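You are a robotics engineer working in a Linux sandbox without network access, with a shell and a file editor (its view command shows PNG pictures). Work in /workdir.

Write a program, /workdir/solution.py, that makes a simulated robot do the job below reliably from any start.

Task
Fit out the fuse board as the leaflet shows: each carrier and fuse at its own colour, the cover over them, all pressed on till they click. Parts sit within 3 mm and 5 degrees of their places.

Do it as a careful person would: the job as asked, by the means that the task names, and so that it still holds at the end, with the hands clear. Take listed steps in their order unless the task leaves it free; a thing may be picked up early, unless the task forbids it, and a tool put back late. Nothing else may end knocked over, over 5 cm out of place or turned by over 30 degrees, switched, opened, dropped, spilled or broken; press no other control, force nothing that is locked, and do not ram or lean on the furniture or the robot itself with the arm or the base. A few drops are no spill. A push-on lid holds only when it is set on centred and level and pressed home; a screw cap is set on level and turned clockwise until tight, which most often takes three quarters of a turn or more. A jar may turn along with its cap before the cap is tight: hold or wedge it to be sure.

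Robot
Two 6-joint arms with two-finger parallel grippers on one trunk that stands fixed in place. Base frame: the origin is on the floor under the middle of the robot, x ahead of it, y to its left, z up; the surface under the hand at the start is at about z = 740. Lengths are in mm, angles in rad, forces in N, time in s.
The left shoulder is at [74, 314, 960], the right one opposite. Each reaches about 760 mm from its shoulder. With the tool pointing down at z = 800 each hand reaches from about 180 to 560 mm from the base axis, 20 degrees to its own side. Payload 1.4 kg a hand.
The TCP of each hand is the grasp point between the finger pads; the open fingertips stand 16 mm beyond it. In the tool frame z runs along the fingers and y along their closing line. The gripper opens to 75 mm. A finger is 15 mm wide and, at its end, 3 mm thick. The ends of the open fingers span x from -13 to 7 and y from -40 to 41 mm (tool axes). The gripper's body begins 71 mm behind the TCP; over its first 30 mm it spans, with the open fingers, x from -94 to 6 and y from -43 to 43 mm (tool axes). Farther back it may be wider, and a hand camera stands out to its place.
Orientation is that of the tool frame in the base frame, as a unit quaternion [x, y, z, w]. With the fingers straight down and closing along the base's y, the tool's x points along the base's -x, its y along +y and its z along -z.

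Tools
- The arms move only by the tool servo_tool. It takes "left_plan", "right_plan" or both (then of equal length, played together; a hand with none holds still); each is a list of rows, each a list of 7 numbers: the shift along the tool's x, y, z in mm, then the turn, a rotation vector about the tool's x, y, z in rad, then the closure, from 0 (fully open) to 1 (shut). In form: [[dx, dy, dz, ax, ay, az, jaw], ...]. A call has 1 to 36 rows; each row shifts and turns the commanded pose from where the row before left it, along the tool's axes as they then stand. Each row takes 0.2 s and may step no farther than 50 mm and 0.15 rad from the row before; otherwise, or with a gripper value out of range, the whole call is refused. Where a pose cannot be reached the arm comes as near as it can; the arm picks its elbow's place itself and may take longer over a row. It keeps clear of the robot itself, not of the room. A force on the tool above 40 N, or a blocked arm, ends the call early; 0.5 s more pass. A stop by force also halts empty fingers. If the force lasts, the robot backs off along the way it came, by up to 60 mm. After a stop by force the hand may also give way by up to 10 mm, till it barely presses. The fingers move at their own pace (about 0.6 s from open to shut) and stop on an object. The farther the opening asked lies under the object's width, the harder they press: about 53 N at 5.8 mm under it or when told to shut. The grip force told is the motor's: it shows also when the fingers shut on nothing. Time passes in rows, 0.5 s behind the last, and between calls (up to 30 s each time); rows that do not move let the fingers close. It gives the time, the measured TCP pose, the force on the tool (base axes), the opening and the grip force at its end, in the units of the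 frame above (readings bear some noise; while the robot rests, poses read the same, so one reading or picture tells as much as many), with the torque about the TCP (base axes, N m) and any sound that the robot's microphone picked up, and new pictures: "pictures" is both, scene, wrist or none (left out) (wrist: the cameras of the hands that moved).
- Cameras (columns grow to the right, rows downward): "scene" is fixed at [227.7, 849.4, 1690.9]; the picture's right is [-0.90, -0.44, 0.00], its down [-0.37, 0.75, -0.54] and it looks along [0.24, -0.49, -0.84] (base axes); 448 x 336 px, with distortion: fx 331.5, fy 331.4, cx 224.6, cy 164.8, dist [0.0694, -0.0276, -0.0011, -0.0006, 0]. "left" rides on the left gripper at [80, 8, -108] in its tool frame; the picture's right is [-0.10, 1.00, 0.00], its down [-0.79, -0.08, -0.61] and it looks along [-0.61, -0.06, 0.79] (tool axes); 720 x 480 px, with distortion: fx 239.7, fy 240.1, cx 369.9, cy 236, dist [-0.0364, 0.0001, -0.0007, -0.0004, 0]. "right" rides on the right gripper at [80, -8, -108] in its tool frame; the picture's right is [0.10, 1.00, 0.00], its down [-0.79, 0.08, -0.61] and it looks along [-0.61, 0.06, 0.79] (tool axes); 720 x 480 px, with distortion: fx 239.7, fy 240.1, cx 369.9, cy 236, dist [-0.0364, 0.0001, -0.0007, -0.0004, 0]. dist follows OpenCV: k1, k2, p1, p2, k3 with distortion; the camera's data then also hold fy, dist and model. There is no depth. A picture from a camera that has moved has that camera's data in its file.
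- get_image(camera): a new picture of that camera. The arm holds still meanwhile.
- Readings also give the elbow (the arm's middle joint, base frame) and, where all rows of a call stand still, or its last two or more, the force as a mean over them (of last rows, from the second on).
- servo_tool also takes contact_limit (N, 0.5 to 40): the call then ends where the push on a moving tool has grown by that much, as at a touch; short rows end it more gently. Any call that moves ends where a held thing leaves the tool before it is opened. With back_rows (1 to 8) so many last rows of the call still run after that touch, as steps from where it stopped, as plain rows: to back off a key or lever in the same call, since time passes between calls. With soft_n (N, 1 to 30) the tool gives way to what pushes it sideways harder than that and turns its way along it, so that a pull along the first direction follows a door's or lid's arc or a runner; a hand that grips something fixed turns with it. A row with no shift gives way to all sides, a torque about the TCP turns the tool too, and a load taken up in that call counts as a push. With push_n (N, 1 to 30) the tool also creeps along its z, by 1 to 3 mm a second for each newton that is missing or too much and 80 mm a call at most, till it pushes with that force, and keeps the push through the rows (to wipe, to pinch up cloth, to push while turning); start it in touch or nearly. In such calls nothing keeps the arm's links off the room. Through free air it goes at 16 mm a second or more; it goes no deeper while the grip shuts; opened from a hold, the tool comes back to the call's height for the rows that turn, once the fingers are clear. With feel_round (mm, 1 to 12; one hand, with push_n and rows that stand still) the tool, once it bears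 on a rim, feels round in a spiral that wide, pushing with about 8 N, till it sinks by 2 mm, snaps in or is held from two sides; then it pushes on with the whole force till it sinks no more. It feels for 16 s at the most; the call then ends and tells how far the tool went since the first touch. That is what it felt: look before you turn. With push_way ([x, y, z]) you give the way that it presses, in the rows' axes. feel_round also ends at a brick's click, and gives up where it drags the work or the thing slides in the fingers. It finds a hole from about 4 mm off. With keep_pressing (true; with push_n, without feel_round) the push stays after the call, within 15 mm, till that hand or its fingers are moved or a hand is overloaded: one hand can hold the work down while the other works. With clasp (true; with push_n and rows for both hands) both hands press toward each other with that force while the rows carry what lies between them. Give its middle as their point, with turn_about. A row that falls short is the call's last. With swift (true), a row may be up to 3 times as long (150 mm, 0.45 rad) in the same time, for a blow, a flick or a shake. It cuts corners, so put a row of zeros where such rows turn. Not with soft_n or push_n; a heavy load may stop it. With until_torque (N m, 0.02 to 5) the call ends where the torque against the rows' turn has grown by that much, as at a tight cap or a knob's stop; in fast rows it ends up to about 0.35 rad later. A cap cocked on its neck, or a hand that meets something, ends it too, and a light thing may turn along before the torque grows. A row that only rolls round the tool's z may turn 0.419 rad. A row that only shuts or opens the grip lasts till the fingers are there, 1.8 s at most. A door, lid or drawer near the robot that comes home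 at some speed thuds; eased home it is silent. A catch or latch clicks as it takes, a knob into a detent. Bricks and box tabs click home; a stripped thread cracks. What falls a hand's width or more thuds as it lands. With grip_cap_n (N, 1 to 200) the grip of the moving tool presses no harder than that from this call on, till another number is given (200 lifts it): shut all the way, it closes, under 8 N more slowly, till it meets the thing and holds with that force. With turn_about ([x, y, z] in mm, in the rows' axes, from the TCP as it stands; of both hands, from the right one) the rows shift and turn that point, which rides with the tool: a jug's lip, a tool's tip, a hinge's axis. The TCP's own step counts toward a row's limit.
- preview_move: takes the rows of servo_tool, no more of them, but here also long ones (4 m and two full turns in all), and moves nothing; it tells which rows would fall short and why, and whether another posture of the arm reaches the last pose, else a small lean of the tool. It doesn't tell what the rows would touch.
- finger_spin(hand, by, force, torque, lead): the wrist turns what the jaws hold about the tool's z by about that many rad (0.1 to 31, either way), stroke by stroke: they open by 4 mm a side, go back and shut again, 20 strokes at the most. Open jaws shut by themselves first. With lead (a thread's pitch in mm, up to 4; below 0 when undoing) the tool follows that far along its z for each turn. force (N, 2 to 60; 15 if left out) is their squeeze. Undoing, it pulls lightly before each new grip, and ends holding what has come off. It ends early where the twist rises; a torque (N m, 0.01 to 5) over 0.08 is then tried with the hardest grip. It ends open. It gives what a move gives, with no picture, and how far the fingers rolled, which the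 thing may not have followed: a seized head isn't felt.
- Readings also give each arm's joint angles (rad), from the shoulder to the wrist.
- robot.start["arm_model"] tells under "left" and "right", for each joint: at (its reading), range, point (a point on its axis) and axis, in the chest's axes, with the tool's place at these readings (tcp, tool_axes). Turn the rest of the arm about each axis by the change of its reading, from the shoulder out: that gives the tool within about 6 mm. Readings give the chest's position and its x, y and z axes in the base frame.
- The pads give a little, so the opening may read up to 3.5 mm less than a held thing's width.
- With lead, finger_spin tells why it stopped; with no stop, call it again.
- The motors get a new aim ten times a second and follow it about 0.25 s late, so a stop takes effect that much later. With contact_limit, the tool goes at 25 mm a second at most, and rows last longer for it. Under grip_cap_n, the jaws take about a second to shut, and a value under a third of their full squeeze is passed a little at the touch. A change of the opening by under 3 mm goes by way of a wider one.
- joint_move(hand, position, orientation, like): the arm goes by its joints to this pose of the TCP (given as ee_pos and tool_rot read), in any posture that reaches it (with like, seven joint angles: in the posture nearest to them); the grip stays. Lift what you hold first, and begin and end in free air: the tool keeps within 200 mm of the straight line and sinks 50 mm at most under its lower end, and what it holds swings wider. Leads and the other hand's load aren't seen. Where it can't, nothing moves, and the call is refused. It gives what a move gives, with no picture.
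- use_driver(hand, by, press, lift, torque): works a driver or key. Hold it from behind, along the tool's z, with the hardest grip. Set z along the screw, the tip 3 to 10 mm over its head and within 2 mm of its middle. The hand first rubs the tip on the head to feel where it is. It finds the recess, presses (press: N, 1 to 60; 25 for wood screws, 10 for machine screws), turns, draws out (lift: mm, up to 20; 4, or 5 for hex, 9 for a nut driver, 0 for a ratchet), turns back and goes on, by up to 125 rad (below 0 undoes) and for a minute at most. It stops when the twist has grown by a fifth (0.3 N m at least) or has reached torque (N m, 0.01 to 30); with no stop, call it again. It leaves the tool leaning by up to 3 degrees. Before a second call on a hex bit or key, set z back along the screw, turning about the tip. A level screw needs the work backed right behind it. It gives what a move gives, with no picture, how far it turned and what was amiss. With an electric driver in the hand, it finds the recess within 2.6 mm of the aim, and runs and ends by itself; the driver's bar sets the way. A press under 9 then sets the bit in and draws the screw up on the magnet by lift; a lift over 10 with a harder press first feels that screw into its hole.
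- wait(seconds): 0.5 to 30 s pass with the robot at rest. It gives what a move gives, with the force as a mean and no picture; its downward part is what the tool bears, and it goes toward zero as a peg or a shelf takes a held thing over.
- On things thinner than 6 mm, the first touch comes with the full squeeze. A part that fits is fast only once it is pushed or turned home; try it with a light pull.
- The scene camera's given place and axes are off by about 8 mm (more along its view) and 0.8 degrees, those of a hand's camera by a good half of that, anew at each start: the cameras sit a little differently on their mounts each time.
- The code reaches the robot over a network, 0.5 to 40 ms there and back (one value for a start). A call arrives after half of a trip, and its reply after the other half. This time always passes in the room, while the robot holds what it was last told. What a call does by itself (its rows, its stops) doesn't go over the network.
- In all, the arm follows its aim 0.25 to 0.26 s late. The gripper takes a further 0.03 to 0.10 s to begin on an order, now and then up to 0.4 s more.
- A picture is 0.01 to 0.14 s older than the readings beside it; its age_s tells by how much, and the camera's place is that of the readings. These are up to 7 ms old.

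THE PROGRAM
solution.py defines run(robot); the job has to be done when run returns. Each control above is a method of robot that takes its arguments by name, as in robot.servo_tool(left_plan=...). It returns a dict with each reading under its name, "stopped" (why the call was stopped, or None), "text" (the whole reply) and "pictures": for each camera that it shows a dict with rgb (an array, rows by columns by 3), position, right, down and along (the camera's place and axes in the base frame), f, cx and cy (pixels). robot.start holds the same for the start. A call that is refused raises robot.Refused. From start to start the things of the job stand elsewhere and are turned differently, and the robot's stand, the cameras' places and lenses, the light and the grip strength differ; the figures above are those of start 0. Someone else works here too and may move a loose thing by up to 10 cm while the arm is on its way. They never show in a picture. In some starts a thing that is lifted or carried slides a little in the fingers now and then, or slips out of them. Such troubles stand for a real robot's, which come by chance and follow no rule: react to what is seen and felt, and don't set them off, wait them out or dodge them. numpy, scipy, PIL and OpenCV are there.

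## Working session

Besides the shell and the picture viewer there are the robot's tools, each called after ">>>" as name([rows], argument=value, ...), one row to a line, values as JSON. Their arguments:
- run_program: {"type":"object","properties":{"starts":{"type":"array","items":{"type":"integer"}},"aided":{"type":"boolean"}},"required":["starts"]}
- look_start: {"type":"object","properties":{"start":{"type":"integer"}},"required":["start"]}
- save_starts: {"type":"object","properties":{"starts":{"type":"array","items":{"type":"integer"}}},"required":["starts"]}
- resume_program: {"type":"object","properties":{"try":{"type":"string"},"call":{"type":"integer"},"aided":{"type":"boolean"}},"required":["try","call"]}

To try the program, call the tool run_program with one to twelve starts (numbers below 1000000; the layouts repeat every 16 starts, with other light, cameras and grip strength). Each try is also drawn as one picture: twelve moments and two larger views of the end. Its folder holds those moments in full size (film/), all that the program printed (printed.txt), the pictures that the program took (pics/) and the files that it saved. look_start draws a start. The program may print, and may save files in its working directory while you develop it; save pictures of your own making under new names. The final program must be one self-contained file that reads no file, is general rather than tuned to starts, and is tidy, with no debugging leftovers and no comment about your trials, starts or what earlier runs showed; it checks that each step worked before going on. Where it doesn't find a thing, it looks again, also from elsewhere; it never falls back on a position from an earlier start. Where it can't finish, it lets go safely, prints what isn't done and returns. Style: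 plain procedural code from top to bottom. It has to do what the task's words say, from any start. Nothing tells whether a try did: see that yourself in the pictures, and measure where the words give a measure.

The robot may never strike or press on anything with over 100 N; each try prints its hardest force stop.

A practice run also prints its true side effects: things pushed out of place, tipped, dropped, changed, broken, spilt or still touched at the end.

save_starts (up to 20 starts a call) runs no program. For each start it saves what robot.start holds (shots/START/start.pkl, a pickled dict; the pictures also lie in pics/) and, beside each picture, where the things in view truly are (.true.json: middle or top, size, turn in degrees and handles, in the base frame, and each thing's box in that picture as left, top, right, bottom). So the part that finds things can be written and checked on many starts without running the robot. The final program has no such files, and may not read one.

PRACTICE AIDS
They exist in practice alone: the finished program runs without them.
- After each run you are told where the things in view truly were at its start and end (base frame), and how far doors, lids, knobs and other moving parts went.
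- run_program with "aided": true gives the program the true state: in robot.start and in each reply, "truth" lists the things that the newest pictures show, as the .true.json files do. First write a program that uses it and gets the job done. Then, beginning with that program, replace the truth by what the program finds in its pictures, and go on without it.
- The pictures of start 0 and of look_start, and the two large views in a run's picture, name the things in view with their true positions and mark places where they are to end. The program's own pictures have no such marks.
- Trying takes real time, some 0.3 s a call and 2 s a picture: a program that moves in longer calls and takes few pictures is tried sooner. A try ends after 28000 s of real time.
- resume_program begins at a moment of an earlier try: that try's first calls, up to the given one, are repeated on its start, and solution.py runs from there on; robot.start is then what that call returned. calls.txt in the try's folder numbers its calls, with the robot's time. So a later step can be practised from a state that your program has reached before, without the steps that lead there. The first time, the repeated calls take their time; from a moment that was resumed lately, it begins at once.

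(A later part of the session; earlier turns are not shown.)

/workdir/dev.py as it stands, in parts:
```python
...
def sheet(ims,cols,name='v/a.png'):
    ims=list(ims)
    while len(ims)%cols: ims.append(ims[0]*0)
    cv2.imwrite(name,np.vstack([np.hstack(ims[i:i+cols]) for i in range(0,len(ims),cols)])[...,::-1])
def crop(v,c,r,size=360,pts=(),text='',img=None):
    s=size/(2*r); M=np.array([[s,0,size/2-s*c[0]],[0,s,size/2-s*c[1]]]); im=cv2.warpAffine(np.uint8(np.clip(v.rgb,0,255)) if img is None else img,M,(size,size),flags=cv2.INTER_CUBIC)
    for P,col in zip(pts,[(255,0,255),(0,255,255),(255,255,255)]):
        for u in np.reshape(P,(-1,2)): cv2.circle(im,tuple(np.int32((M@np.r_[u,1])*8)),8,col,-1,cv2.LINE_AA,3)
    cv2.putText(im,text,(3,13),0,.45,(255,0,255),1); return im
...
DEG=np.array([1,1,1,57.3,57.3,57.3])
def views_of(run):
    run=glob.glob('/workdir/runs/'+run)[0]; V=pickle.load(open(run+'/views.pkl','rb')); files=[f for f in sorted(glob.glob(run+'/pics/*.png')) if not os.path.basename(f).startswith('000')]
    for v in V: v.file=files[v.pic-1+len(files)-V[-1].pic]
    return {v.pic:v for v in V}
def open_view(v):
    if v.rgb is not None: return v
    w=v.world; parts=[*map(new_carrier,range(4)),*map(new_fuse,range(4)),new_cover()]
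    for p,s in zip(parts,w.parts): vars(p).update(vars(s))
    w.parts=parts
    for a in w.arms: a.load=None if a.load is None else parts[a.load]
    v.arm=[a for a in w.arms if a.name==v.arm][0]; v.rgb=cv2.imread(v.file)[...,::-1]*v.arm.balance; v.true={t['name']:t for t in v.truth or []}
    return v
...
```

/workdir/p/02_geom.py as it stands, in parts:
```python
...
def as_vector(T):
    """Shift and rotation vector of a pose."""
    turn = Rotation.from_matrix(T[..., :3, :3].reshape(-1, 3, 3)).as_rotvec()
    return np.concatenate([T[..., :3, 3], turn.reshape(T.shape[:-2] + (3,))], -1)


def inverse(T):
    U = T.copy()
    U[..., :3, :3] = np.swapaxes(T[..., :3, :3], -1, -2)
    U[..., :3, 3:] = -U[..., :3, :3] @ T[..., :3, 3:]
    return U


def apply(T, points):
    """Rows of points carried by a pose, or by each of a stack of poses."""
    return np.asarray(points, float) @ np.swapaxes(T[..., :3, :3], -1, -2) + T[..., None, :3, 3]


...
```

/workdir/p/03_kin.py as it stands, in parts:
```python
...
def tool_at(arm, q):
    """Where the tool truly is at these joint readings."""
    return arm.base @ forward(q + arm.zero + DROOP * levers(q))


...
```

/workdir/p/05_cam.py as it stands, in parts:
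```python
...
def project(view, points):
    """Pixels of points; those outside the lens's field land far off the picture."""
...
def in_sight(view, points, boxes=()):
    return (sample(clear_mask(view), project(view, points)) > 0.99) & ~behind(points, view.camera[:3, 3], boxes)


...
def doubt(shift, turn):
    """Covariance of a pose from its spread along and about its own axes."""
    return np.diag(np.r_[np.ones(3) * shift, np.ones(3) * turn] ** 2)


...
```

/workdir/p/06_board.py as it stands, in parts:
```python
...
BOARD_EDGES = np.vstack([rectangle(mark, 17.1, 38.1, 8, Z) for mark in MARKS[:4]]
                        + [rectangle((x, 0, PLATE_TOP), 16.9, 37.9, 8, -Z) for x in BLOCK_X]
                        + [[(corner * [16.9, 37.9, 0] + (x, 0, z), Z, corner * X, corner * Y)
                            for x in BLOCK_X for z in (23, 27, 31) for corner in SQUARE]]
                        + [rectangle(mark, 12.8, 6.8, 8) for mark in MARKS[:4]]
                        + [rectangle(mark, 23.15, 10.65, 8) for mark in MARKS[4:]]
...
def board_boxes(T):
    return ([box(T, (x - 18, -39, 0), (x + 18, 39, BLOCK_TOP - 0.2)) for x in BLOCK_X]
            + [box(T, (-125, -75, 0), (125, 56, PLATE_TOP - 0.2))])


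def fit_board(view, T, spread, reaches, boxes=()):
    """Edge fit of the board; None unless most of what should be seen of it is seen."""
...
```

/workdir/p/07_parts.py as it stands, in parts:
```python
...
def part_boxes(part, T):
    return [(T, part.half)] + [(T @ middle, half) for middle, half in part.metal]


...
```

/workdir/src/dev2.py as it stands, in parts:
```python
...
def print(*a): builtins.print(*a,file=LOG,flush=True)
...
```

```bash
cd /workdir && sed -n '/^86\/33/,/^104/p' runs/036_start7/dev.txt | cut -c1-170 | tr -s ' ' | head -22; python3 - <<'EOF'
from dev import *
V=views_of('036_start7')
for i in (34,35,36,37,38): print(V[i].q) if i in V else 0
V=views_of('037_start3'); ims=[]
for i in (28,31,33):
    v=open_view(V[i]); w=v.world; a=v.arm; P=tool_at(a,v.q)@a.grip; boxes=part_boxes(a.load,P)
    f=fit_board(v,w.board,doubt(4,.012),(10,6,4,3,2),[(T,h+1) for T,h in boxes]); print(v.q,f.share,f.hits,as_vector(inverse(w.board)@f.pose)*DEG)
    pts=apply(f.pose,BOARD_EDGES[:,0]); pts=pts[in_sight(v,pts+Z*.5,board_boxes(f.pose))|(BOARD_EDGES[:,0,2]>30)]
    ims.append(crop(v,project(v,apply(P,[[0,0,-25]])[0]),70,460,[project(v,pts),project(v,apply(P,[[16,0,-21],[-16,0,-21]])),project(v,apply(f.pose,[[-81,16,36.7],[-81,-16,36.7]]))]))
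sheet(ims,3)
EOF
grep "off seat" runs/037_start3/dev.txt | tr -s ' '
```

```text
86/33 == yellow carrier [581.9 672.7 21. ] tilt 0 score [0.7] left lean 48 width 26 x 0 cost 1.9 seat roll 0
88/34 track 0.76 [-1.3 -2.7 -0. -0. 0. -0.8]
90/34 nudge [ 0. 0. 17. 0. 0. 0.] [-0.7 -6.8 14.3 -1.3 -0.1 0.2] [ 0. 0. 16.5 0. 0. 0. ]
91/34 nudge [ 0. 7. 0. 4.2 -3.6 0. ] [ 0.1 37.5 -2.1 23. -3.5 1.7] [ 0. 37. 0. 15.9 -18.1 0. ]
92/34 nudge [ 0. -18.7 -24.2 0. 0. 0. ] [ -1.2 -53.3 -14.5 -16.8 -2. -2. ] [ 0. -38.1 -17.8 0. 0. 0. ]
93/34 nudge [ 0. 21.2 17.3 0. -2.5 0. ] [-1.8 23.1 16.2 -0.6 -5.3 0.1] [ 0. 35.5 17.9 0. -18.2 0. ]
95/36 track 0.68 [-2.2 1.4 0. 0. -0. -0.1]
96/36 nudge [ 0. 0. -9.2 -8.4 10.8 -4.6] [ -0.8 -14.3 63.9 -57.9 6.8 -7. ] [ 0. 0. -19.4 -25.2 19.2 -14.2]
97/36 nudge [ 0. -20.8 0. 5.9 0. -3. ] [ 1.5 -17.2 -11.7 17. 0. 0. ] [ 0. -36.7 0. 14.2 0. -13. ]
98/36 nudge [ 0. 0. 0. -5. 6.7 0. ] [ 0. 29.2 -80.1 25.5 9.2 -0.1] [ 0. 0. 0. -23.8 20.7 0. ]
99/36 nudge [ 0. 0. 25.9 0. 0. 0. ] [ -0.6 -24.8 2.7 -12.6 -0.4 -0.7] [ 0. 0. 18.5 0. 0. 0. ]
100/36 nudge [ 0. 21.7 26.1 15.7 0. 13.3] [-1.4 52. 26.4 25.8 0. 7.9] [ 0. 34.7 20.1 13.3 0. 15.6]
101/36 nudge [ 0. -23.3 -15.5 0. -7.7 0. ] [ -0.2 -96.7 69.5 -49.3 -10.9 2. ] [ 0. -38.2 -20.8 0. -16.7 0. ]
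102/36 nudge [ 0. 32.9 0. -2.8 0. -9.8] [ -1. 19.8 32. -26.6 -2. -11.9] [ 0. 33. 0. -25.6 0. -14.5]
104/38 track 0.00 [-0. 0. 0. 0. 0. 0.]
[0.74 1.34 0.43 0.77 0.58 0.66]
[0.74 1.48 0.32 0.8  0.59 0.67]
[0.74 1.42 0.42 0.72 0.59 0.67]
[-0.41  1.13  0.92  0.37 -0.54 -0.44] 0.9053497942386831 220 [ 2.3  -3.17  0.65 -0.07 -0.31  0.33]
[-0.4   1.17  0.92  0.3  -0.56 -0.43] 0.8884120171673819 207 [ 2.83 -2.25  0.76 -0.08 -0.34  0.35]
[-0.41  1.18  0.92  0.3  -0.56 -0.42] 0.8491379310344828 197 [ 2.88 -0.02 -1.44  0.38 -0.67  0.01]
69/28 off seat [-7.4 -0. 32.3 0.3 1.1 -0.6] true [-9.5 0.1 32.3] yaw 1 tilt 2 board 220 0.91 [2.4 3.1 0.6]
71/29 off seat [-3.7 0.9 14.7 0.7 1. -0.6] true [-7.1 1.5 15.3] yaw 0 tilt 3 board 207 0.87 [2.7 3.7 0.6]
76/30 off seat [ 1.8 -1.5 19.9 -0.2 -0.7 -0.2] true [-0.6 -1.4 20.3] yaw 1 tilt 1 board 206 0.88 [1.7 3.7 0.9]
78/31 off seat [ 1. -0.8 19. -0. -0.4 -0.2] true [-1.3 -0.2 19.3] yaw 1 tilt 1 board 207 0.89 [1.4 3.3 0.8]
82/33 off seat [ 0.2 -0.1 14. 0.3 -0.1 -0.1] true [-2.3 0.1 14.3] yaw 1 tilt 2 board 197 0.85 [-0.8 2.8 -1.4]
```

View /workdir/v/a.png

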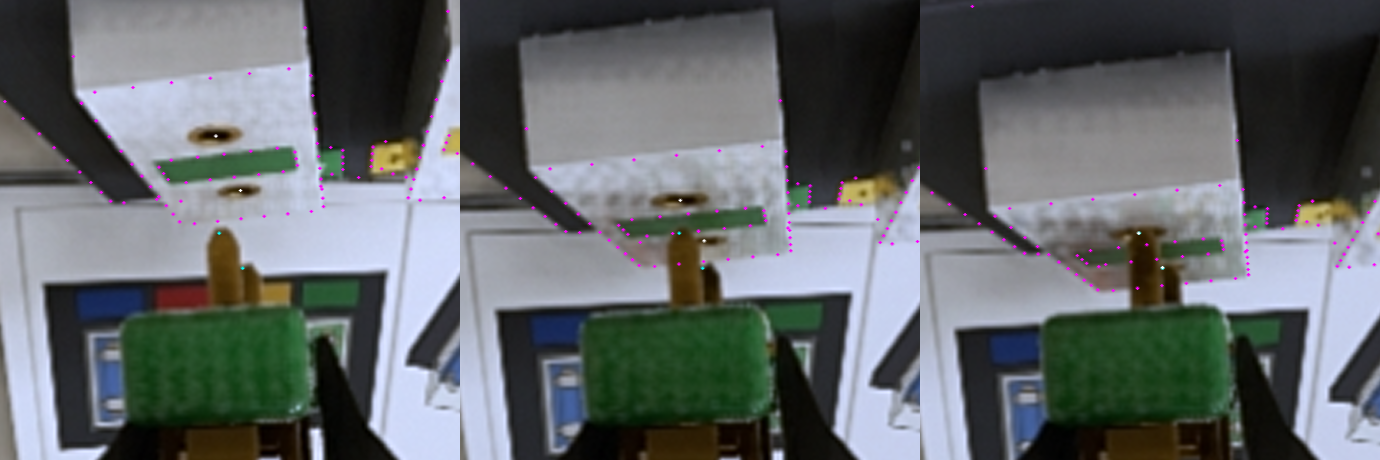

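```bash
cd /workdir && wc -l p/*.py && cat p/01*.py p/02*.py p/03*.py p/04*.py
```

```text
   26 p/01_head.py
   87 p/02_geom.py
   94 p/03_kin.py
  109 p/04_move.py
  171 p/05_cam.py
  112 p/06_board.py
  190 p/07_parts.py
  146 p/08_scene.py
  149 p/09_plan.py
  153 p/10_look.py
  264 p/11_act.py
   68 p/12_run.py
 1569 total
"""Fit out the fuse board: four carriers, then four fuses, then the cover.

Lengths are in mm and angles in rad. Poses are 4 x 4 matrices in a frame that is the robot's base
frame raised to the table top. The readings of the arms are a few degrees off, so both arms are
first calibrated on the board; every grasp and every insertion is then guided by the hand cameras.
"""
import itertools
from types import SimpleNamespace

import cv2
import numpy as np
from scipy.linalg import block_diag
from scipy.optimize import least_squares
from scipy.spatial import ConvexHull
from scipy.spatial.transform import Rotation

X, Y, Z = np.eye(3)
CORNERS = np.array(list(itertools.product((-1.0, 1.0), repeat=3)))
TABLE_HEIGHT = 740.0
COLOURS = ("green", "yellow", "red", "blue")


class Trouble(Exception):
    """A step did not work out."""


# ---------------------------------------------------------------- poses

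def pose(shift=(0, 0, 0), turn=(0, 0, 0)):
    """Pose from a shift and a rotation vector; both may be stacked."""
    shift, turn = np.broadcast_arrays(np.asarray(shift, float), np.asarray(turn, float))
    T = np.zeros(shift.shape[:-1] + (4, 4))
    T[..., :3, :3] = Rotation.from_rotvec(turn.reshape(-1, 3).copy()).as_matrix().reshape(T[..., :3, :3].shape)
    T[..., :3, 3] = shift
    T[..., 3, 3] = 1
    return T


def as_vector(T):
    """Shift and rotation vector of a pose."""
    turn = Rotation.from_matrix(T[..., :3, :3].reshape(-1, 3, 3)).as_rotvec()
    return np.concatenate([T[..., :3, 3], turn.reshape(T.shape[:-2] + (3,))], -1)


def inverse(T):
    U = T.copy()
    U[..., :3, :3] = np.swapaxes(T[..., :3, :3], -1, -2)
    U[..., :3, 3:] = -U[..., :3, :3] @ T[..., :3, 3:]
    return U


def apply(T, points):
    """Rows of points carried by a pose, or by each of a stack of poses."""
    return np.asarray(points, float) @ np.swapaxes(T[..., :3, :3], -1, -2) + T[..., None, :3, 3]


def between(A, B, share):
    """The poses at the given shares of the straight way from A to B."""
    step = np.multiply.outer(share, as_vector(inverse(A) @ B))
    return A @ pose(step[..., :3], step[..., 3:])


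def raised(T, height):
    return pose(np.multiply.outer(height, Z)) @ T


def backed(T, way):
    """A tool pose drawn back as steeply upward as it can go in the plane of its pads."""
    return T @ pose(unit(T[..., 2, :3] * [1, 0, 1]) * way)


def levelled(T, height):
    return pose([*T[:2, 3], height], Z * np.arctan2(T[1, 0], T[0, 0]))


def length(vectors):
    return np.linalg.norm(vectors, axis=-1)


def unit(vectors):
    return vectors / np.maximum(length(vectors), 1e-9)[..., None]


def grid(xs, ys, height, spacing):
    x, y = np.meshgrid(np.arange(*xs, spacing), np.arange(*ys, spacing))
    return np.stack([x, y, np.full(x.shape, height)], -1).astype(float)


def box(T, low, high):
    """A box, given by two corners in the frame T, as (pose of its middle, half sizes)."""
    return T @ pose(np.add(low, high) / 2), np.subtract(high, low) / 2


def distance(points, boxes):
    """Distance of points from the nearest box; negative inside."""
    nearest = np.full(points.shape[:-1], 1e3)
    for T, half in boxes:
        beyond = abs((points - T[:3, 3]) @ T[:3, :3]) - half
        nearest = np.minimum(nearest, length(np.maximum(beyond, 0)) + np.minimum(beyond.max(-1), 0))
    return nearest


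def behind(points, eye, boxes):
    """Which points the boxes hide from the eye."""
    hidden = np.zeros(len(points), bool)
    for T, half in boxes:
        start = apply(inverse(T), points)
        way = apply(inverse(T), [eye]) - start + 1e-9
        near, far = np.sort([(-half - start) / way, (half - start) / way], axis=0)
        hidden |= (far.min(1) > np.maximum(near.max(1), 0)) & (near.max(1) < 1)
    return hidden


# ---------------------------------------------------------------- arm model

SHOULDER = np.array([60.0, 300.0, 0.0])          # of the left arm, from the chest
LINKS = np.array([(0, 0, 0), (20, 0, 0), (0, 0, 264), (-60, 0, 245), (0, 0, 73.9), (0, 0, 0), (44, 0, 166.4)])
AXES = np.array([Z, Y, Y, Y, X, Z])
LOWEST = np.array([-1.5, -0.9, 0.27, -1.5, -1.5, -2.02])
HIGHEST = np.array([1.5, 2.02, 2.9, 1.5, 1.5, 2.02])
STRETCHED = 0.77                                   # with the elbow straighter than this, fine steps go astray
DROOP = np.array([0, 2, 1.5, 10, 0, 0]) * 1e-5     # unread give of the joints, rad per mm of lever


def forward(q):
    """Tool pose relative to the shoulder."""
    T = np.eye(4)
    for i in range(6):
        T = T @ pose(LINKS[i], np.multiply.outer(q[..., i], AXES[i]))
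    return T @ pose(LINKS[6])


def backward(T):
    """Elbow-up joints for tool poses relative to the shoulder; NaN beyond the arm's length."""
    wrist = T[..., :3, 3] - T[..., :3, :3] @ LINKS[6]
    swing = np.arctan2(wrist[..., 1], wrist[..., 0])
    outward = np.cos(swing) * T[..., 0, 2] + np.sin(swing) * T[..., 1, 2]
    across = np.cos(swing)[..., None] * T[..., 1, :3] - np.sin(swing)[..., None] * T[..., 0, :3]
    pitch = np.arctan2(outward, T[..., 2, 2]) % (2 * np.pi)
    out = length(wrist[..., :2]) - LINKS[1, 0] - LINKS[4, 2] * np.sin(pitch)
    up = wrist[..., 2] - LINKS[4, 2] * np.cos(pitch)
    upper, fore = length(LINKS[2:4])
    with np.errstate(invalid="ignore"):
        bend = np.arccos((out ** 2 + up ** 2 - upper ** 2 - fore ** 2) / (2 * upper * fore))
    shoulder = np.arctan2(out, up) - np.arctan2(fore * np.sin(bend), upper + fore * np.cos(bend))
    elbow = bend - np.arctan2(LINKS[3, 0], LINKS[3, 2])
    return np.stack([swing, shoulder, elbow, pitch - shoulder - elbow, -np.arcsin(np.clip(across[..., 2], -1, 1)),
                     np.arctan2(across[..., 0], across[..., 1])], -1)


def levers(q):
    """How far out the weight lies that each joint bears."""
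    out = np.sin(np.cumsum(q[..., 1:4], -1) - [0, 0.24, 0]) * [528, 252, 110]
    return out @ np.tril(np.ones((3, 3))) @ np.eye(6)[1:4]


def tool_at(arm, q):
    """Where the tool truly is at these joint readings."""
    return arm.base @ forward(q + arm.zero + DROOP * levers(q))


def joints_for(arm, T):
    """The joint readings at which the tool truly is at T."""
    q = backward(inverse(arm.base) @ T) - arm.zero
    return q - DROOP * levers(q)


def slack(q):
    """How far the joints are from their nearest stop; negative where out of reach."""
    return np.nan_to_num(np.minimum(q - LOWEST, HIGHEST - q).min(-1), nan=-1.0)


def jacobian(arm, q, point):
    """Shift of a point that rides with the tool, and turn of the tool, for each joint."""
    T, columns = arm.base, []
    for link, axis, angle in zip(LINKS, AXES, q + arm.zero):
        T = T @ pose(link, axis * angle)
        columns.append(np.r_[np.cross(T[:3, :3] @ axis, point - T[:3, 3]), T[:3, :3] @ axis])
    return np.array(columns).T


def read_pose(arm):
    turn = Rotation.from_quat(arm.reply[arm.name + "_tool_rot"]).as_rotvec()
    return pose(arm.reply[arm.name + "_ee_pos"] - arm.shoulder, turn)


def take_readings(arm, reply):
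    """Store a reply; the coarse joint readings are refined with the finer TCP reading."""
    arm.reply, arm.gap = reply, reply[arm.name + "_finger_gap"]
    arm.clicks += any(sound in str(reply.get("heard")) for sound in ("snap", "click"))
    j = reply[arm.name + "_joint angles"]
    q = np.array([j[0], j[1], j[3], j[4], j[5] - np.pi / 2, j[6]]) * [-arm.side, 1, 1, 1, -arm.side, -arm.side]
    places = forward(q + np.vstack([np.zeros(6), np.eye(6) * 1e-4]))[:, :3, 3]
    rates = (places[1:] - places[0]) / 1e-4
    arm.q = q + rates @ np.linalg.solve(rates.T @ rates + 1e3 * np.eye(3), read_pose(arm)[:3, 3] - places[0])


def new_arm(robot, name, side):
    arm = SimpleNamespace(robot=robot, name=name, side=side, zero=np.zeros(6), mount=None, jaw=0.0, clicks=0,
                          balance=np.ones(3, np.float32), load=None, adrift=False)
    arm.shoulder = np.round(robot.start["chest position"]) + SHOULDER * [1, side, 1]
    arm.base = pose(arm.shoulder - TABLE_HEIGHT * Z)
    take_readings(arm, robot.start)
    arm.command, arm.aim, arm.stickiness = read_pose(arm), arm.q, np.zeros((2, 6))
    return arm



# ---------------------------------------------------------------- driving the soft joints

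FRICTION = np.array([9, 4, 4, 12, 14, 14]) * 1e-3         # lead of the command at which an unloaded joint slips
FRICTION_RISE = np.array([0, 4.1, 4, 9, 0, 0]) * 1e-5     # and what each mm of lever adds to it
SAG = np.array([0, -5, -3, 0, 0, 0]) * 1e-3               # lead that makes up for uncompensated weight
STIFFNESS = np.array([80, 80, 80, 10, 10, 10]) * 1e3      # N mm / rad


def regain_command(arm):
    """After the robot has changed the commanded pose by itself, set that to the pose which it reads."""
    position, orientation, like = (list(arm.reply[arm.name + key]) for key in ("_ee_pos", "_tool_rot", "_joint angles"))
    try:
        reply = arm.robot.joint_move(hand=arm.name, position=position, orientation=orientation, like=like)
        arm.command, arm.aim, arm.adrift = read_pose(arm), arm.q, False
        take_readings(arm, reply)
    except arm.robot.Refused:
        arm.adrift = True
    if arm.adrift: dbg('ADRIFT')  #D


def play(arm, commands, gap=None, picture=False):
    """Lead the command through these joint values, a row each. False if the robot stopped early."""
    if gap is not None:
        arm.jaw = float(np.clip(1 - gap / 75, 0, 1))
    rows = []
    for T in forward(np.array(commands) + SAG):
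        parts = 2
        while parts > 1:
            step = as_vector(inverse(arm.command) @ T)
            parts = np.ceil(max(length(step[:3]) / 49, length(step[3:]) / 0.147, 1))
            row = np.r_[np.round(step[:3] / parts, 1), np.round(step[3:] / parts, 3), arm.jaw]
            arm.command = arm.command @ pose(row[:3], row[3:6])
            rows.append(row.tolist())
    arm.aim = commands[-1]
    while rows:
        plan, rows = rows[:36], rows[36:]
        reply = arm.robot.servo_tool(**{arm.name + "_plan": plan}, pictures="wrist" if picture and not rows else "none")
        take_readings(arm, reply)
        if reply["stopped"]:
            arm.command, arm.aim = read_pose(arm), arm.q
            return False
        arm.adrift |= "out of reach" in reply["text"]
        if "out of reach" in reply["text"]: note('short',arm)  #D
    if arm.adrift and not picture:
        regain_command(arm)
    return True


def lead(arm, q, step):
    """How far the command has to be ahead of each joint for it to move this way."""
    return np.sign(step) * (FRICTION + FRICTION_RISE * abs(levers(q)) + np.where(step > 0, *arm.stickiness))


def follow(arm, path, **options):
    """Move along joint values, with the command ahead by just the friction."""
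    steps = np.diff(np.vstack([arm.q, path]), axis=0)
    leads = lead(arm, path, steps) * np.clip(abs(steps) * len(path) / 0.004, 0, 1)
    ahead = path + leads
    return play(arm, [arm.q + 0.8 * leads[0], *ahead, ahead[-1], path[-1] + 0.5 * leads[-1]], **options)


def glide(arm, T, pace=8.0, **options):
    """Move the tool straight to T at so many mm a row."""
    now = tool_at(arm, arm.q)
    step = as_vector(inverse(now) @ T)
    count = int(max(length(step[:3]), length(step[3:]) * 200) / pace) + 2
    path = joints_for(arm, between(now, T, np.arange(1, count + 1) / count))
    if slack(path[-1]) < -0.02:
        raise Trouble("a pose is out of reach")
    return follow(arm, path[slack(path) >= -0.02], **options)


def nudge(arm, step, **options):
    """A short pulse beyond the friction: steps finer than those of a joint that sticks and slips."""
    before = arm.q
    pulse = before + lead(arm, before, step) + 1.2 * step
    play(arm, [pulse, pulse, before + step], **options)
    dbg('      nudge',step*1000,(arm.q-before)*1000,lead(arm,before,step)*1000)  #D
    missing = np.clip((step - (arm.q - before)) * np.sign(step), -0.003, 0.003)
    arm.stickiness = np.clip(arm.stickiness + 0.5 * missing * [step > 0, step < 0], -0.008, 0.008)


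def settle(arm, T, point, tolerance, span=30, height=0.15, rounds=6):
    """Nudge until a point of the tool is within tolerance of where it is at T, with little twist."""
    for _ in range(rounds):
        now = tool_at(arm, arm.q)
        place = apply(now, [point])[0]
        rates = jacobian(arm, arm.q, place)
        weights = np.diag([1, 1, height, span / 2, span / 2, span])
        weights[:2, 2] = -rates[:2, 1] / rates[2, 1]
        miss, rates = weights @ np.r_[apply(T, [point])[0] - place, as_vector(T @ inverse(now))[3:]], weights @ rates
        if length(miss) < tolerance or arm.q[2] < STRETCHED:
            return True
        choices = []
        for used in itertools.product((0, 1), repeat=6):
            step = np.linalg.lstsq(rates * used, miss, rcond=None)[0] * used
            scatter = (np.array([1.5, 2.5, 2.5, 1.2, 1.2, 1.5]) / 1000 + 0.15 * abs(step)) * used
            choices.append((np.square(miss - rates @ step).sum() + np.square(rates * scatter).sum(), step))
        nudge(arm, min(choices[1:], key=lambda choice: choice[0])[1])
    return False


def push(arm, point, force, rows=4, **options):
    """Build up a force at a point of the tool by asking each joint for its share of the torque."""
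    torque = force @ jacobian(arm, arm.q, apply(tool_at(arm, arm.q), [point])[0])[:3]
    aim = arm.q + torque / STIFFNESS + lead(arm, arm.q, torque) * [0, 1, 0, 0, 0, 0]
    return play(arm, np.linspace(arm.aim, aim, rows + 1)[1:], **options)
```

```bash
cd /workdir && cat p/05*.py p/06*.py
```

```text
# ---------------------------------------------------------------- pictures

# Outline of the finger on the +y side as the hand camera sees it, with y counted from its pad.
FINGER_OUTLINE = np.array([(-58, 0, -60), (-42, 0, -35), (-19.3, 0, 0), (-5.3, 0, 16), (5.4, 0, 16), (5.4, 1.5, 16),
                           (7.2, 6.2, -13), (7.6, 23, -54), (7.6, 23, -64)])
PALM_OUTLINE = np.array([(9, -62, -62), (9, 62, -62), (-10, 42, -125), (-10, -42, -125)])


def new_view(arm, picture):
    """A hand camera's picture with the state of the arm and the camera's calibrated pose."""
    if arm.mount is None:
        turn = Rotation.from_matrix(np.c_[picture["right"], picture["down"], picture["along"]]).as_rotvec()
        arm.mount = inverse(forward(arm.q)) @ pose(picture["position"] - arm.shoulder, turn)
    return SimpleNamespace(rgb=picture["rgb"] * arm.balance, focal=np.array([picture["f"], picture["fy"]]),
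                           centre=np.array([picture["cx"], picture["cy"]]), lens=np.array(picture["dist"], float),
                           arm=arm, q=arm.q, gap=arm.gap, camera=tool_at(arm, arm.q) @ arm.mount, clear=None)


def project(view, points):
    """Pixels of points; those outside the lens's field land far off the picture."""
    local = (np.asarray(points, float) - view.camera[:3, 3]) @ view.camera[:3, :3]
    depth = np.maximum(local[..., 2], length(local[..., :2]) / 2.8 + 1e-6)
    x, y = local[..., 0] / depth, local[..., 1] / depth
    k1, k2, p1, p2, k3 = view.lens
    r = x * x + y * y
    gain = 1 + r * (k1 + r * (k2 + r * k3))
    return view.centre + view.focal * np.stack([x * gain + 2 * p1 * x * y + p2 * (r + 2 * x * x),
                                                y * gain + 2 * p2 * x * y + p1 * (r + 2 * y * y)], -1)


def rays(view, pixels):
    ideal = (np.reshape(pixels, (-1, 1, 2)) - view.centre) / view.focal
    flat = cv2.undistortPointsIter(ideal, np.eye(3), view.lens, None, None, (3, 20, 1e-6))[:, 0]
    return unit(np.c_[flat, np.ones(len(flat))] @ view.camera[:3, :3].T)


def on_level(view, pixels, height):
    """Where the rays of these pixels come down to a height."""
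    eye, ways = view.camera[:3, 3], rays(view, pixels)
    return eye + ways * ((height - eye[2]) / np.minimum(ways[:, 2:], -1e-3))


def sample(image, pixels):
    """Values of an image between its pixels; zero outside it."""
    flat = np.float32(pixels).reshape(-1, 2)
    rows = np.resize(flat, (len(flat) // 256 + 1, 256, 2))
    values = cv2.remap(np.asarray(image, np.float32), rows, None, cv2.INTER_LINEAR)
    return values.reshape((-1,) + image.shape[2:])[:len(flat)].reshape(np.shape(pixels)[:-1] + image.shape[2:])


def finger_outlines(gap):
    return [(FINGER_OUTLINE + Y * gap / 2) * [1, side, 1] for side in (-1, 1)]


def clear_mask(view):
    """The pixels that show neither the gripper nor the picture's rim."""
    if view.clear is None:
        view.clear = np.zeros(view.rgb.shape[:2], np.uint8)
        view.clear[4:-4, 4:-4] = 1
        for outline in finger_outlines(view.gap) + [PALM_OUTLINE]:
            pixels = [np.int32(np.round(project(view, apply(view.camera @ inverse(view.arm.mount), outline))))]
            cv2.polylines(cv2.fillPoly(view.clear, pixels, 0), pixels, True, 0, 5)
    return view.clear


def in_sight(view, points, boxes=()):
    return (sample(clear_mask(view), project(view, points)) > 0.99) & ~behind(points, view.camera[:3, 3], boxes)


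def along_lines(starts, ends, spacing, margin):
    """Points along straight edges, a margin short of their ends, and the edges' directions."""
    points, ways = [], []
    for start, end in zip(np.asarray(starts, float), np.asarray(ends, float)):
        span, way = length(end - start), unit(end - start)
        steps = np.linspace(margin, span - margin, int(span / spacing) + 2)
        points.append(start + steps[:, None] * way)
        ways.append(np.tile(way, (len(steps), 1)))
    return np.vstack(points), np.vstack(ways)


def any_edge(profiles):
    return length(np.gradient(profiles, axis=1))


def find_edges(view, points, ways, reach, strength):
    """Search across projected edges: the normals, the offset of the best edge and its strength."""
    pixels = project(view, points)
    normals = unit(project(view, points + ways) - pixels)[:, ::-1] * [1, -1]
    steps = np.arange(-reach - 1, reach + 1.01, 0.5)
    profiles = sample(view.rgb, pixels[:, None] + steps[:, None] * normals[:, None])
    response = strength(cv2.GaussianBlur(profiles, (5, 1), 1.0))
    best = (response * (1 - 0.5 * (steps / reach) ** 2))[:, 2:-2].argmax(1) + 2
    before, peak, after = (response[np.arange(len(best)), best + i] for i in (-1, 0, 1))
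    fine = 0.5 * (before - after) / np.minimum(before - 2 * peak + after, -1e-6)
    return normals, steps[best] + 0.5 * np.clip(fine, -1, 1), peak * (abs(fine) < 1)


def doubt(shift, turn):
    """Covariance of a pose from its spread along and about its own axes."""
    return np.diag(np.r_[np.ones(3) * shift, np.ones(3) * turn] ** 2)


def fit_edges(view, prior, spread, outline, reaches, strength=any_edge, faintest=3.0, bleed=0.01):
    """Fit a pose, from a prior and its covariance, so that the outline lies on the picture's edges.

    outline(T) gives edge points and their directions in the thing's frame; the whole outline may
    seem wider or narrower by about bleed pixels. The result holds the pose, its covariance, and the
    number and share of the points that lie on an edge.
    """
    T, stiffness = prior, np.linalg.inv(block_diag(spread, bleed ** 2))
    for reach in reaches:
        local, ways = outline(T)
        if len(local) < 6:
            return SimpleNamespace(pose=prior, spread=spread, hits=0, share=0.0)
        points = apply(T, local)
        normals, offsets, peaks = find_edges(view, points, ways @ T[:3, :3].T, reach, strength)
        moved = project(view, points[:, None] + T[:3, :3].T * 0.01) - project(view, points)[:, None]
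        slopes = (moved * normals[:, None]).sum(2) * 100
        rates = np.c_[slopes, np.cross(local, slopes), np.ones(len(local))]
        step, away = np.zeros(7), np.r_[as_vector(inverse(prior) @ T), 0]
        for scale in np.array([1, 0.6, 0.4, 0.25, 0.2, 0.2]) * reach:
            weights = (peaks > faintest) / (1 + ((offsets - rates @ step) / scale) ** 2) / (1.3 + scale ** 2)
            information = (rates.T * weights) @ rates + stiffness
            step = np.linalg.solve(information, (rates.T * weights) @ offsets - stiffness @ away)
        T = T @ pose(step[:3], step[3:6])
    hits = ((peaks > faintest) & (abs(offsets - rates @ step) < np.maximum(0.7, 0.65 * length(slopes)))).sum()
    return SimpleNamespace(pose=T, spread=np.linalg.inv(information)[:6, :6], hits=hits, share=hits / len(local))


def calibrate_camera(arm, views):
    """Find how the camera sits on the hand from the open, dark fingers, and make the table look grey."""
    shadow = SimpleNamespace(**vars(views[0]))
    brightest = np.max([view.rgb.max(2) / np.median(view.rgb.max(2)) for view in views], 0)
    shadow.rgb, shadow.camera = np.dstack([np.minimum(brightest, 1.05) * 200] * 3), arm.mount
    left, right = finger_outlines(shadow.gap)
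    edges = along_lines([*left[2:], *right[1:-1]], [*left[1:-1], *right[2:]], 5, 0.5)
    fit = fit_edges(shadow, np.eye(4), doubt(5, 0.006), lambda T: edges, (40, 25, 12, 6, 3, 2),
                    lambda profiles: np.gradient(profiles[..., 0], axis=1))
    arm.mount = arm.finger_mount = inverse(fit.pose) @ arm.mount if fit.share > 0.4 else arm.mount
    table, shown = grid((300, 620), (-300, 700), 0, 20).reshape(-1, 3), []
    for view in views:
        view.camera = tool_at(arm, view.q) @ arm.mount
        shown.extend(sample(view.rgb, project(view, table))[in_sight(view, table)])
    arm.balance = np.float32(TABLE_GREY / np.percentile(shown, 60, axis=0))
    for view in views:
        view.rgb *= arm.balance


# ---------------------------------------------------------------- colours

TABLE_GREY = 170.0
# Hue and its tolerance in degrees, and the least saturation, once the table has been made grey.
TINTS = {"green": (130, 35, 0.3), "yellow": (52, 10, 0.42), "red": (358, 13, 0.45), "blue": (222, 20, 0.44),
         "brown": (24, 12, 0.43), "brass": (36, 11, 0.5), "wood": (20, 22, 0.12)}


def has_tint(rgb, colour, shade=False, glare=False):
    """Which pixels have a colour. In the shade it may be much darker and off in hue, under glare paler."""
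    hue, tolerance, least = TINTS[colour]
    h, s, v = cv2.split(cv2.cvtColor(rgb / TABLE_GREY, cv2.COLOR_RGB2HSV))
    rich = (s > least) & (s * v > least / (9 if shade else 4)) | glare & (s * v > 0.3) & (v > 1)
    return rich & (abs((h - hue + 180) % 360 - 180) < tolerance + shade * np.interp(s, (0.6, 0.75), (0, 12)))


def patches(view, colour):
    """Middles and areas of the patches of one colour."""
    mask = cv2.morphologyEx(has_tint(view.rgb, colour) * clear_mask(view), cv2.MORPH_CLOSE, np.ones((5, 5)))
    _, _, stats, middles = cv2.connectedComponentsWithStats(mask)
    big = 1 + np.flatnonzero(stats[1:, cv2.CC_STAT_AREA] >= 6)
    return middles[big], stats[big, cv2.CC_STAT_AREA]

# ---------------------------------------------------------------- the board

# The board's frame lies on the table under the middle of the four blocks, x from green to blue.
BLOCK_X = np.array([-81.0, -27.0, 27.0, 81.0])
BLOCK_TOP, PLATE_TOP, LABEL_Y = 36.7, 18.7, -58.25
MARKS = np.array([(x, 0, BLOCK_TOP) for x in BLOCK_X] + [(x, LABEL_Y, PLATE_TOP) for x in BLOCK_X])
SQUARE = np.array([(-1, -1, 0), (1, -1, 0), (1, 1, 0), (-1, 1, 0)])


def rectangle(middle, half_x, half_y, spacing, facing=None):
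    """Point, direction and both face normals along the rim of a solid's top or bottom face, or of a print."""
    corners = middle + SQUARE * [half_x, half_y, 0]
    return [(point, way, *((Z, -Z) if facing is None else (facing, np.cross(way, Z))))
            for point, way in zip(*along_lines(corners, np.roll(corners, -1, 0), spacing, 3))]


BOARD_EDGES = np.vstack([rectangle(mark, 17.1, 38.1, 8, Z) for mark in MARKS[:4]]
                        + [rectangle((x, 0, PLATE_TOP), 16.9, 37.9, 8, -Z) for x in BLOCK_X]
                        + [[(corner * [16.9, 37.9, 0] + (x, 0, z), Z, corner * X, corner * Y)
                            for x in BLOCK_X for z in (23, 27, 31) for corner in SQUARE]]
                        + [rectangle(mark, 12.8, 6.8, 8) for mark in MARKS[:4]]
                        + [rectangle(mark, 23.15, 10.65, 8) for mark in MARKS[4:]]
                        + [rectangle((0, -9.5, PLATE_TOP), 124.3, 65, 10, Z), rectangle((0, -9.5, 1.2), 124.3, 65, 20, -Z)])


def board_boxes(T):
    return ([box(T, (x - 18, -39, 0), (x + 18, 39, BLOCK_TOP - 0.2)) for x in BLOCK_X]
            + [box(T, (-125, -75, 0), (125, 56, PLATE_TOP - 0.2))])


def fit_board(view, T, spread, reaches, boxes=()):
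    """Edge fit of the board; None unless most of what should be seen of it is seen."""
    def outline(T):
        points, ways, *normals = BOARD_EDGES.swapaxes(0, 1)
        faces_seen = (((inverse(T) @ view.camera)[:3, 3] - points) * normals).sum(2) > 0
        just_outside = apply(T, points + sum(normals) * [1.4, 1.4, 0])
        keep = (faces_seen.sum(0) == 1) & in_sight(view, just_outside, [*board_boxes(T), *boxes])
        return points[keep], ways[keep]

    fit = fit_edges(view, T, spread, outline, reaches, faintest=4.0)
    marks = apply(fit.pose, MARKS + [0, 0, 0.3] + np.outer(np.arange(8) // 4, [0, -8.5, 0]))
    right = [has_tint(sample(view.rgb, project(view, marks[i]) + CORNERS[None, ::2, :2]), COLOURS[i % 4]).any()
             for i in np.flatnonzero(in_sight(view, marks, [*board_boxes(fit.pose), *boxes]))]
    return fit if fit.hits > 45 and fit.share > 0.66 and 2 * sum(right) >= len(right) else None


def search_board(view, boxes=()):
    """Find the board anywhere in a picture by its rows of coloured stripes and labels."""
    middles = [patches(view, colour)[0] for colour in COLOURS]
    guesses = {}
    for first, second in itertools.combinations(range(8), 2):
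        if first // 4 != second // 4 or not (len(middles[first % 4]) and len(middles[second % 4])):
            continue
        for a, b in itertools.product(*(on_level(view, middles[i % 4], MARKS[i, 2]) for i in (first, second))):
            scale = length(b - a) / length(MARKS[second] - MARKS[first])
            if 0.65 < scale < 1.5:
                T = pose(a, Z * np.arctan2(*(b - a)[1::-1]))
                expected = project(view, apply(T, (MARKS - MARKS[first]) * scale))
                pairs = tuple((i, j) for i in range(8) for j, miss in enumerate(length(middles[i % 4] - expected[i]))
                              if miss < 0.3 * length(expected[1] - expected[2]))
                guesses[pairs] = T @ pose(-MARKS[first])
    fits = []
    for pairs in sorted(guesses, key=lambda pairs: -len(dict(pairs)))[:12]:
        if len(dict(pairs)) < 3 or any(fit.share > 0.8 for fit in fits):
            break
        marks, pixels = MARKS[[i for i, _ in pairs]], [middles[i % 4][j] for i, j in pairs]

        def shifted(x):
            return view.camera @ pose(x[:3] * 60, x[3:] * 0.08) @ inverse(view.camera) @ guesses[pairs]

        x = least_squares(lambda x: np.r_[(project(view, apply(shifted(x), marks)) - pixels).ravel(), x],
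                          np.zeros(6), loss="soft_l1", max_nfev=25).x
        fit = fit_board(view, shifted(x), doubt(25, 0.1), (6, 4, 3, 2, 2), boxes)
        if fit and fit.pose[2, 2] > 0.97 and abs(fit.pose[2, 3]) < 80:
            fits.append(fit)
    return max(fits, key=lambda fit: fit.hits, default=None)


def calibrate(world, views):
    """Fit both arms' base poses and joint zeros, and the board's pose, to sightings of the board."""
    spread = np.array([10, 4, 7, 0.006, 0.01, 0.008, 0.012, 0.02, 0.06, 0.03, 0.06, 0.003, 0.003, 0.003])
    sightings = []
    for arm in world.arms:
        own = [view for view in views if view.arm is arm]
        weights = []
        for view in own:
            T = inverse(view.board)
            lever = np.block([[T[:3, :3], np.cross(T[:3, 3], T[:3, :3].T).T], [np.zeros((3, 3)), T[:3, :3]]])
            play = lever * [0.7, 0.7, 0.7, 0.003, 0.003, 0.003]
            weights.append(np.linalg.inv(np.linalg.cholesky(view.spread + play @ play.T)))
        sightings.append((np.reshape([view.q for view in own], (-1, 6)),
                          np.reshape([view.board for view in own], (-1, 4, 4)), np.reshape(weights, (-1, 6, 6))))

    def misses(x):
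        world.board = pose([*x[:2] * 10, 0], Z * x[2] / 30)
        result = [x[3:]]
        for arm, errors, (q, seen, weights) in zip(world.arms, x[3:].reshape(2, -1) * spread, sightings):
            arm.base = pose(arm.shoulder - TABLE_HEIGHT * Z + errors[:3], errors[3:6] - 0.018 * Y)
            arm.zero, arm.mount = np.r_[0, errors[6:11]], pose(turn=errors[11:]) @ arm.finger_mount
            miss = as_vector(inverse(tool_at(arm, q) @ arm.mount @ seen) @ world.board) if len(q) else q
            result.append(np.einsum("nij,nj->ni", weights, miss).ravel())
        return np.concatenate(result)

    nearest = min(views, key=lambda view: length(view.board[:3, 3]))
    T = nearest.camera @ nearest.board
    x = np.r_[T[:2, 3] / 10, np.arctan2(T[1, 0], T[0, 0]) * 30, np.zeros(2 * len(spread))]
    for loss in ("soft_l1", "cauchy"):
        x = least_squares(misses, x, loss=loss, f_scale=3, max_nfev=30).x
    misses(x)
    world.misses = misses(x)  #D
```

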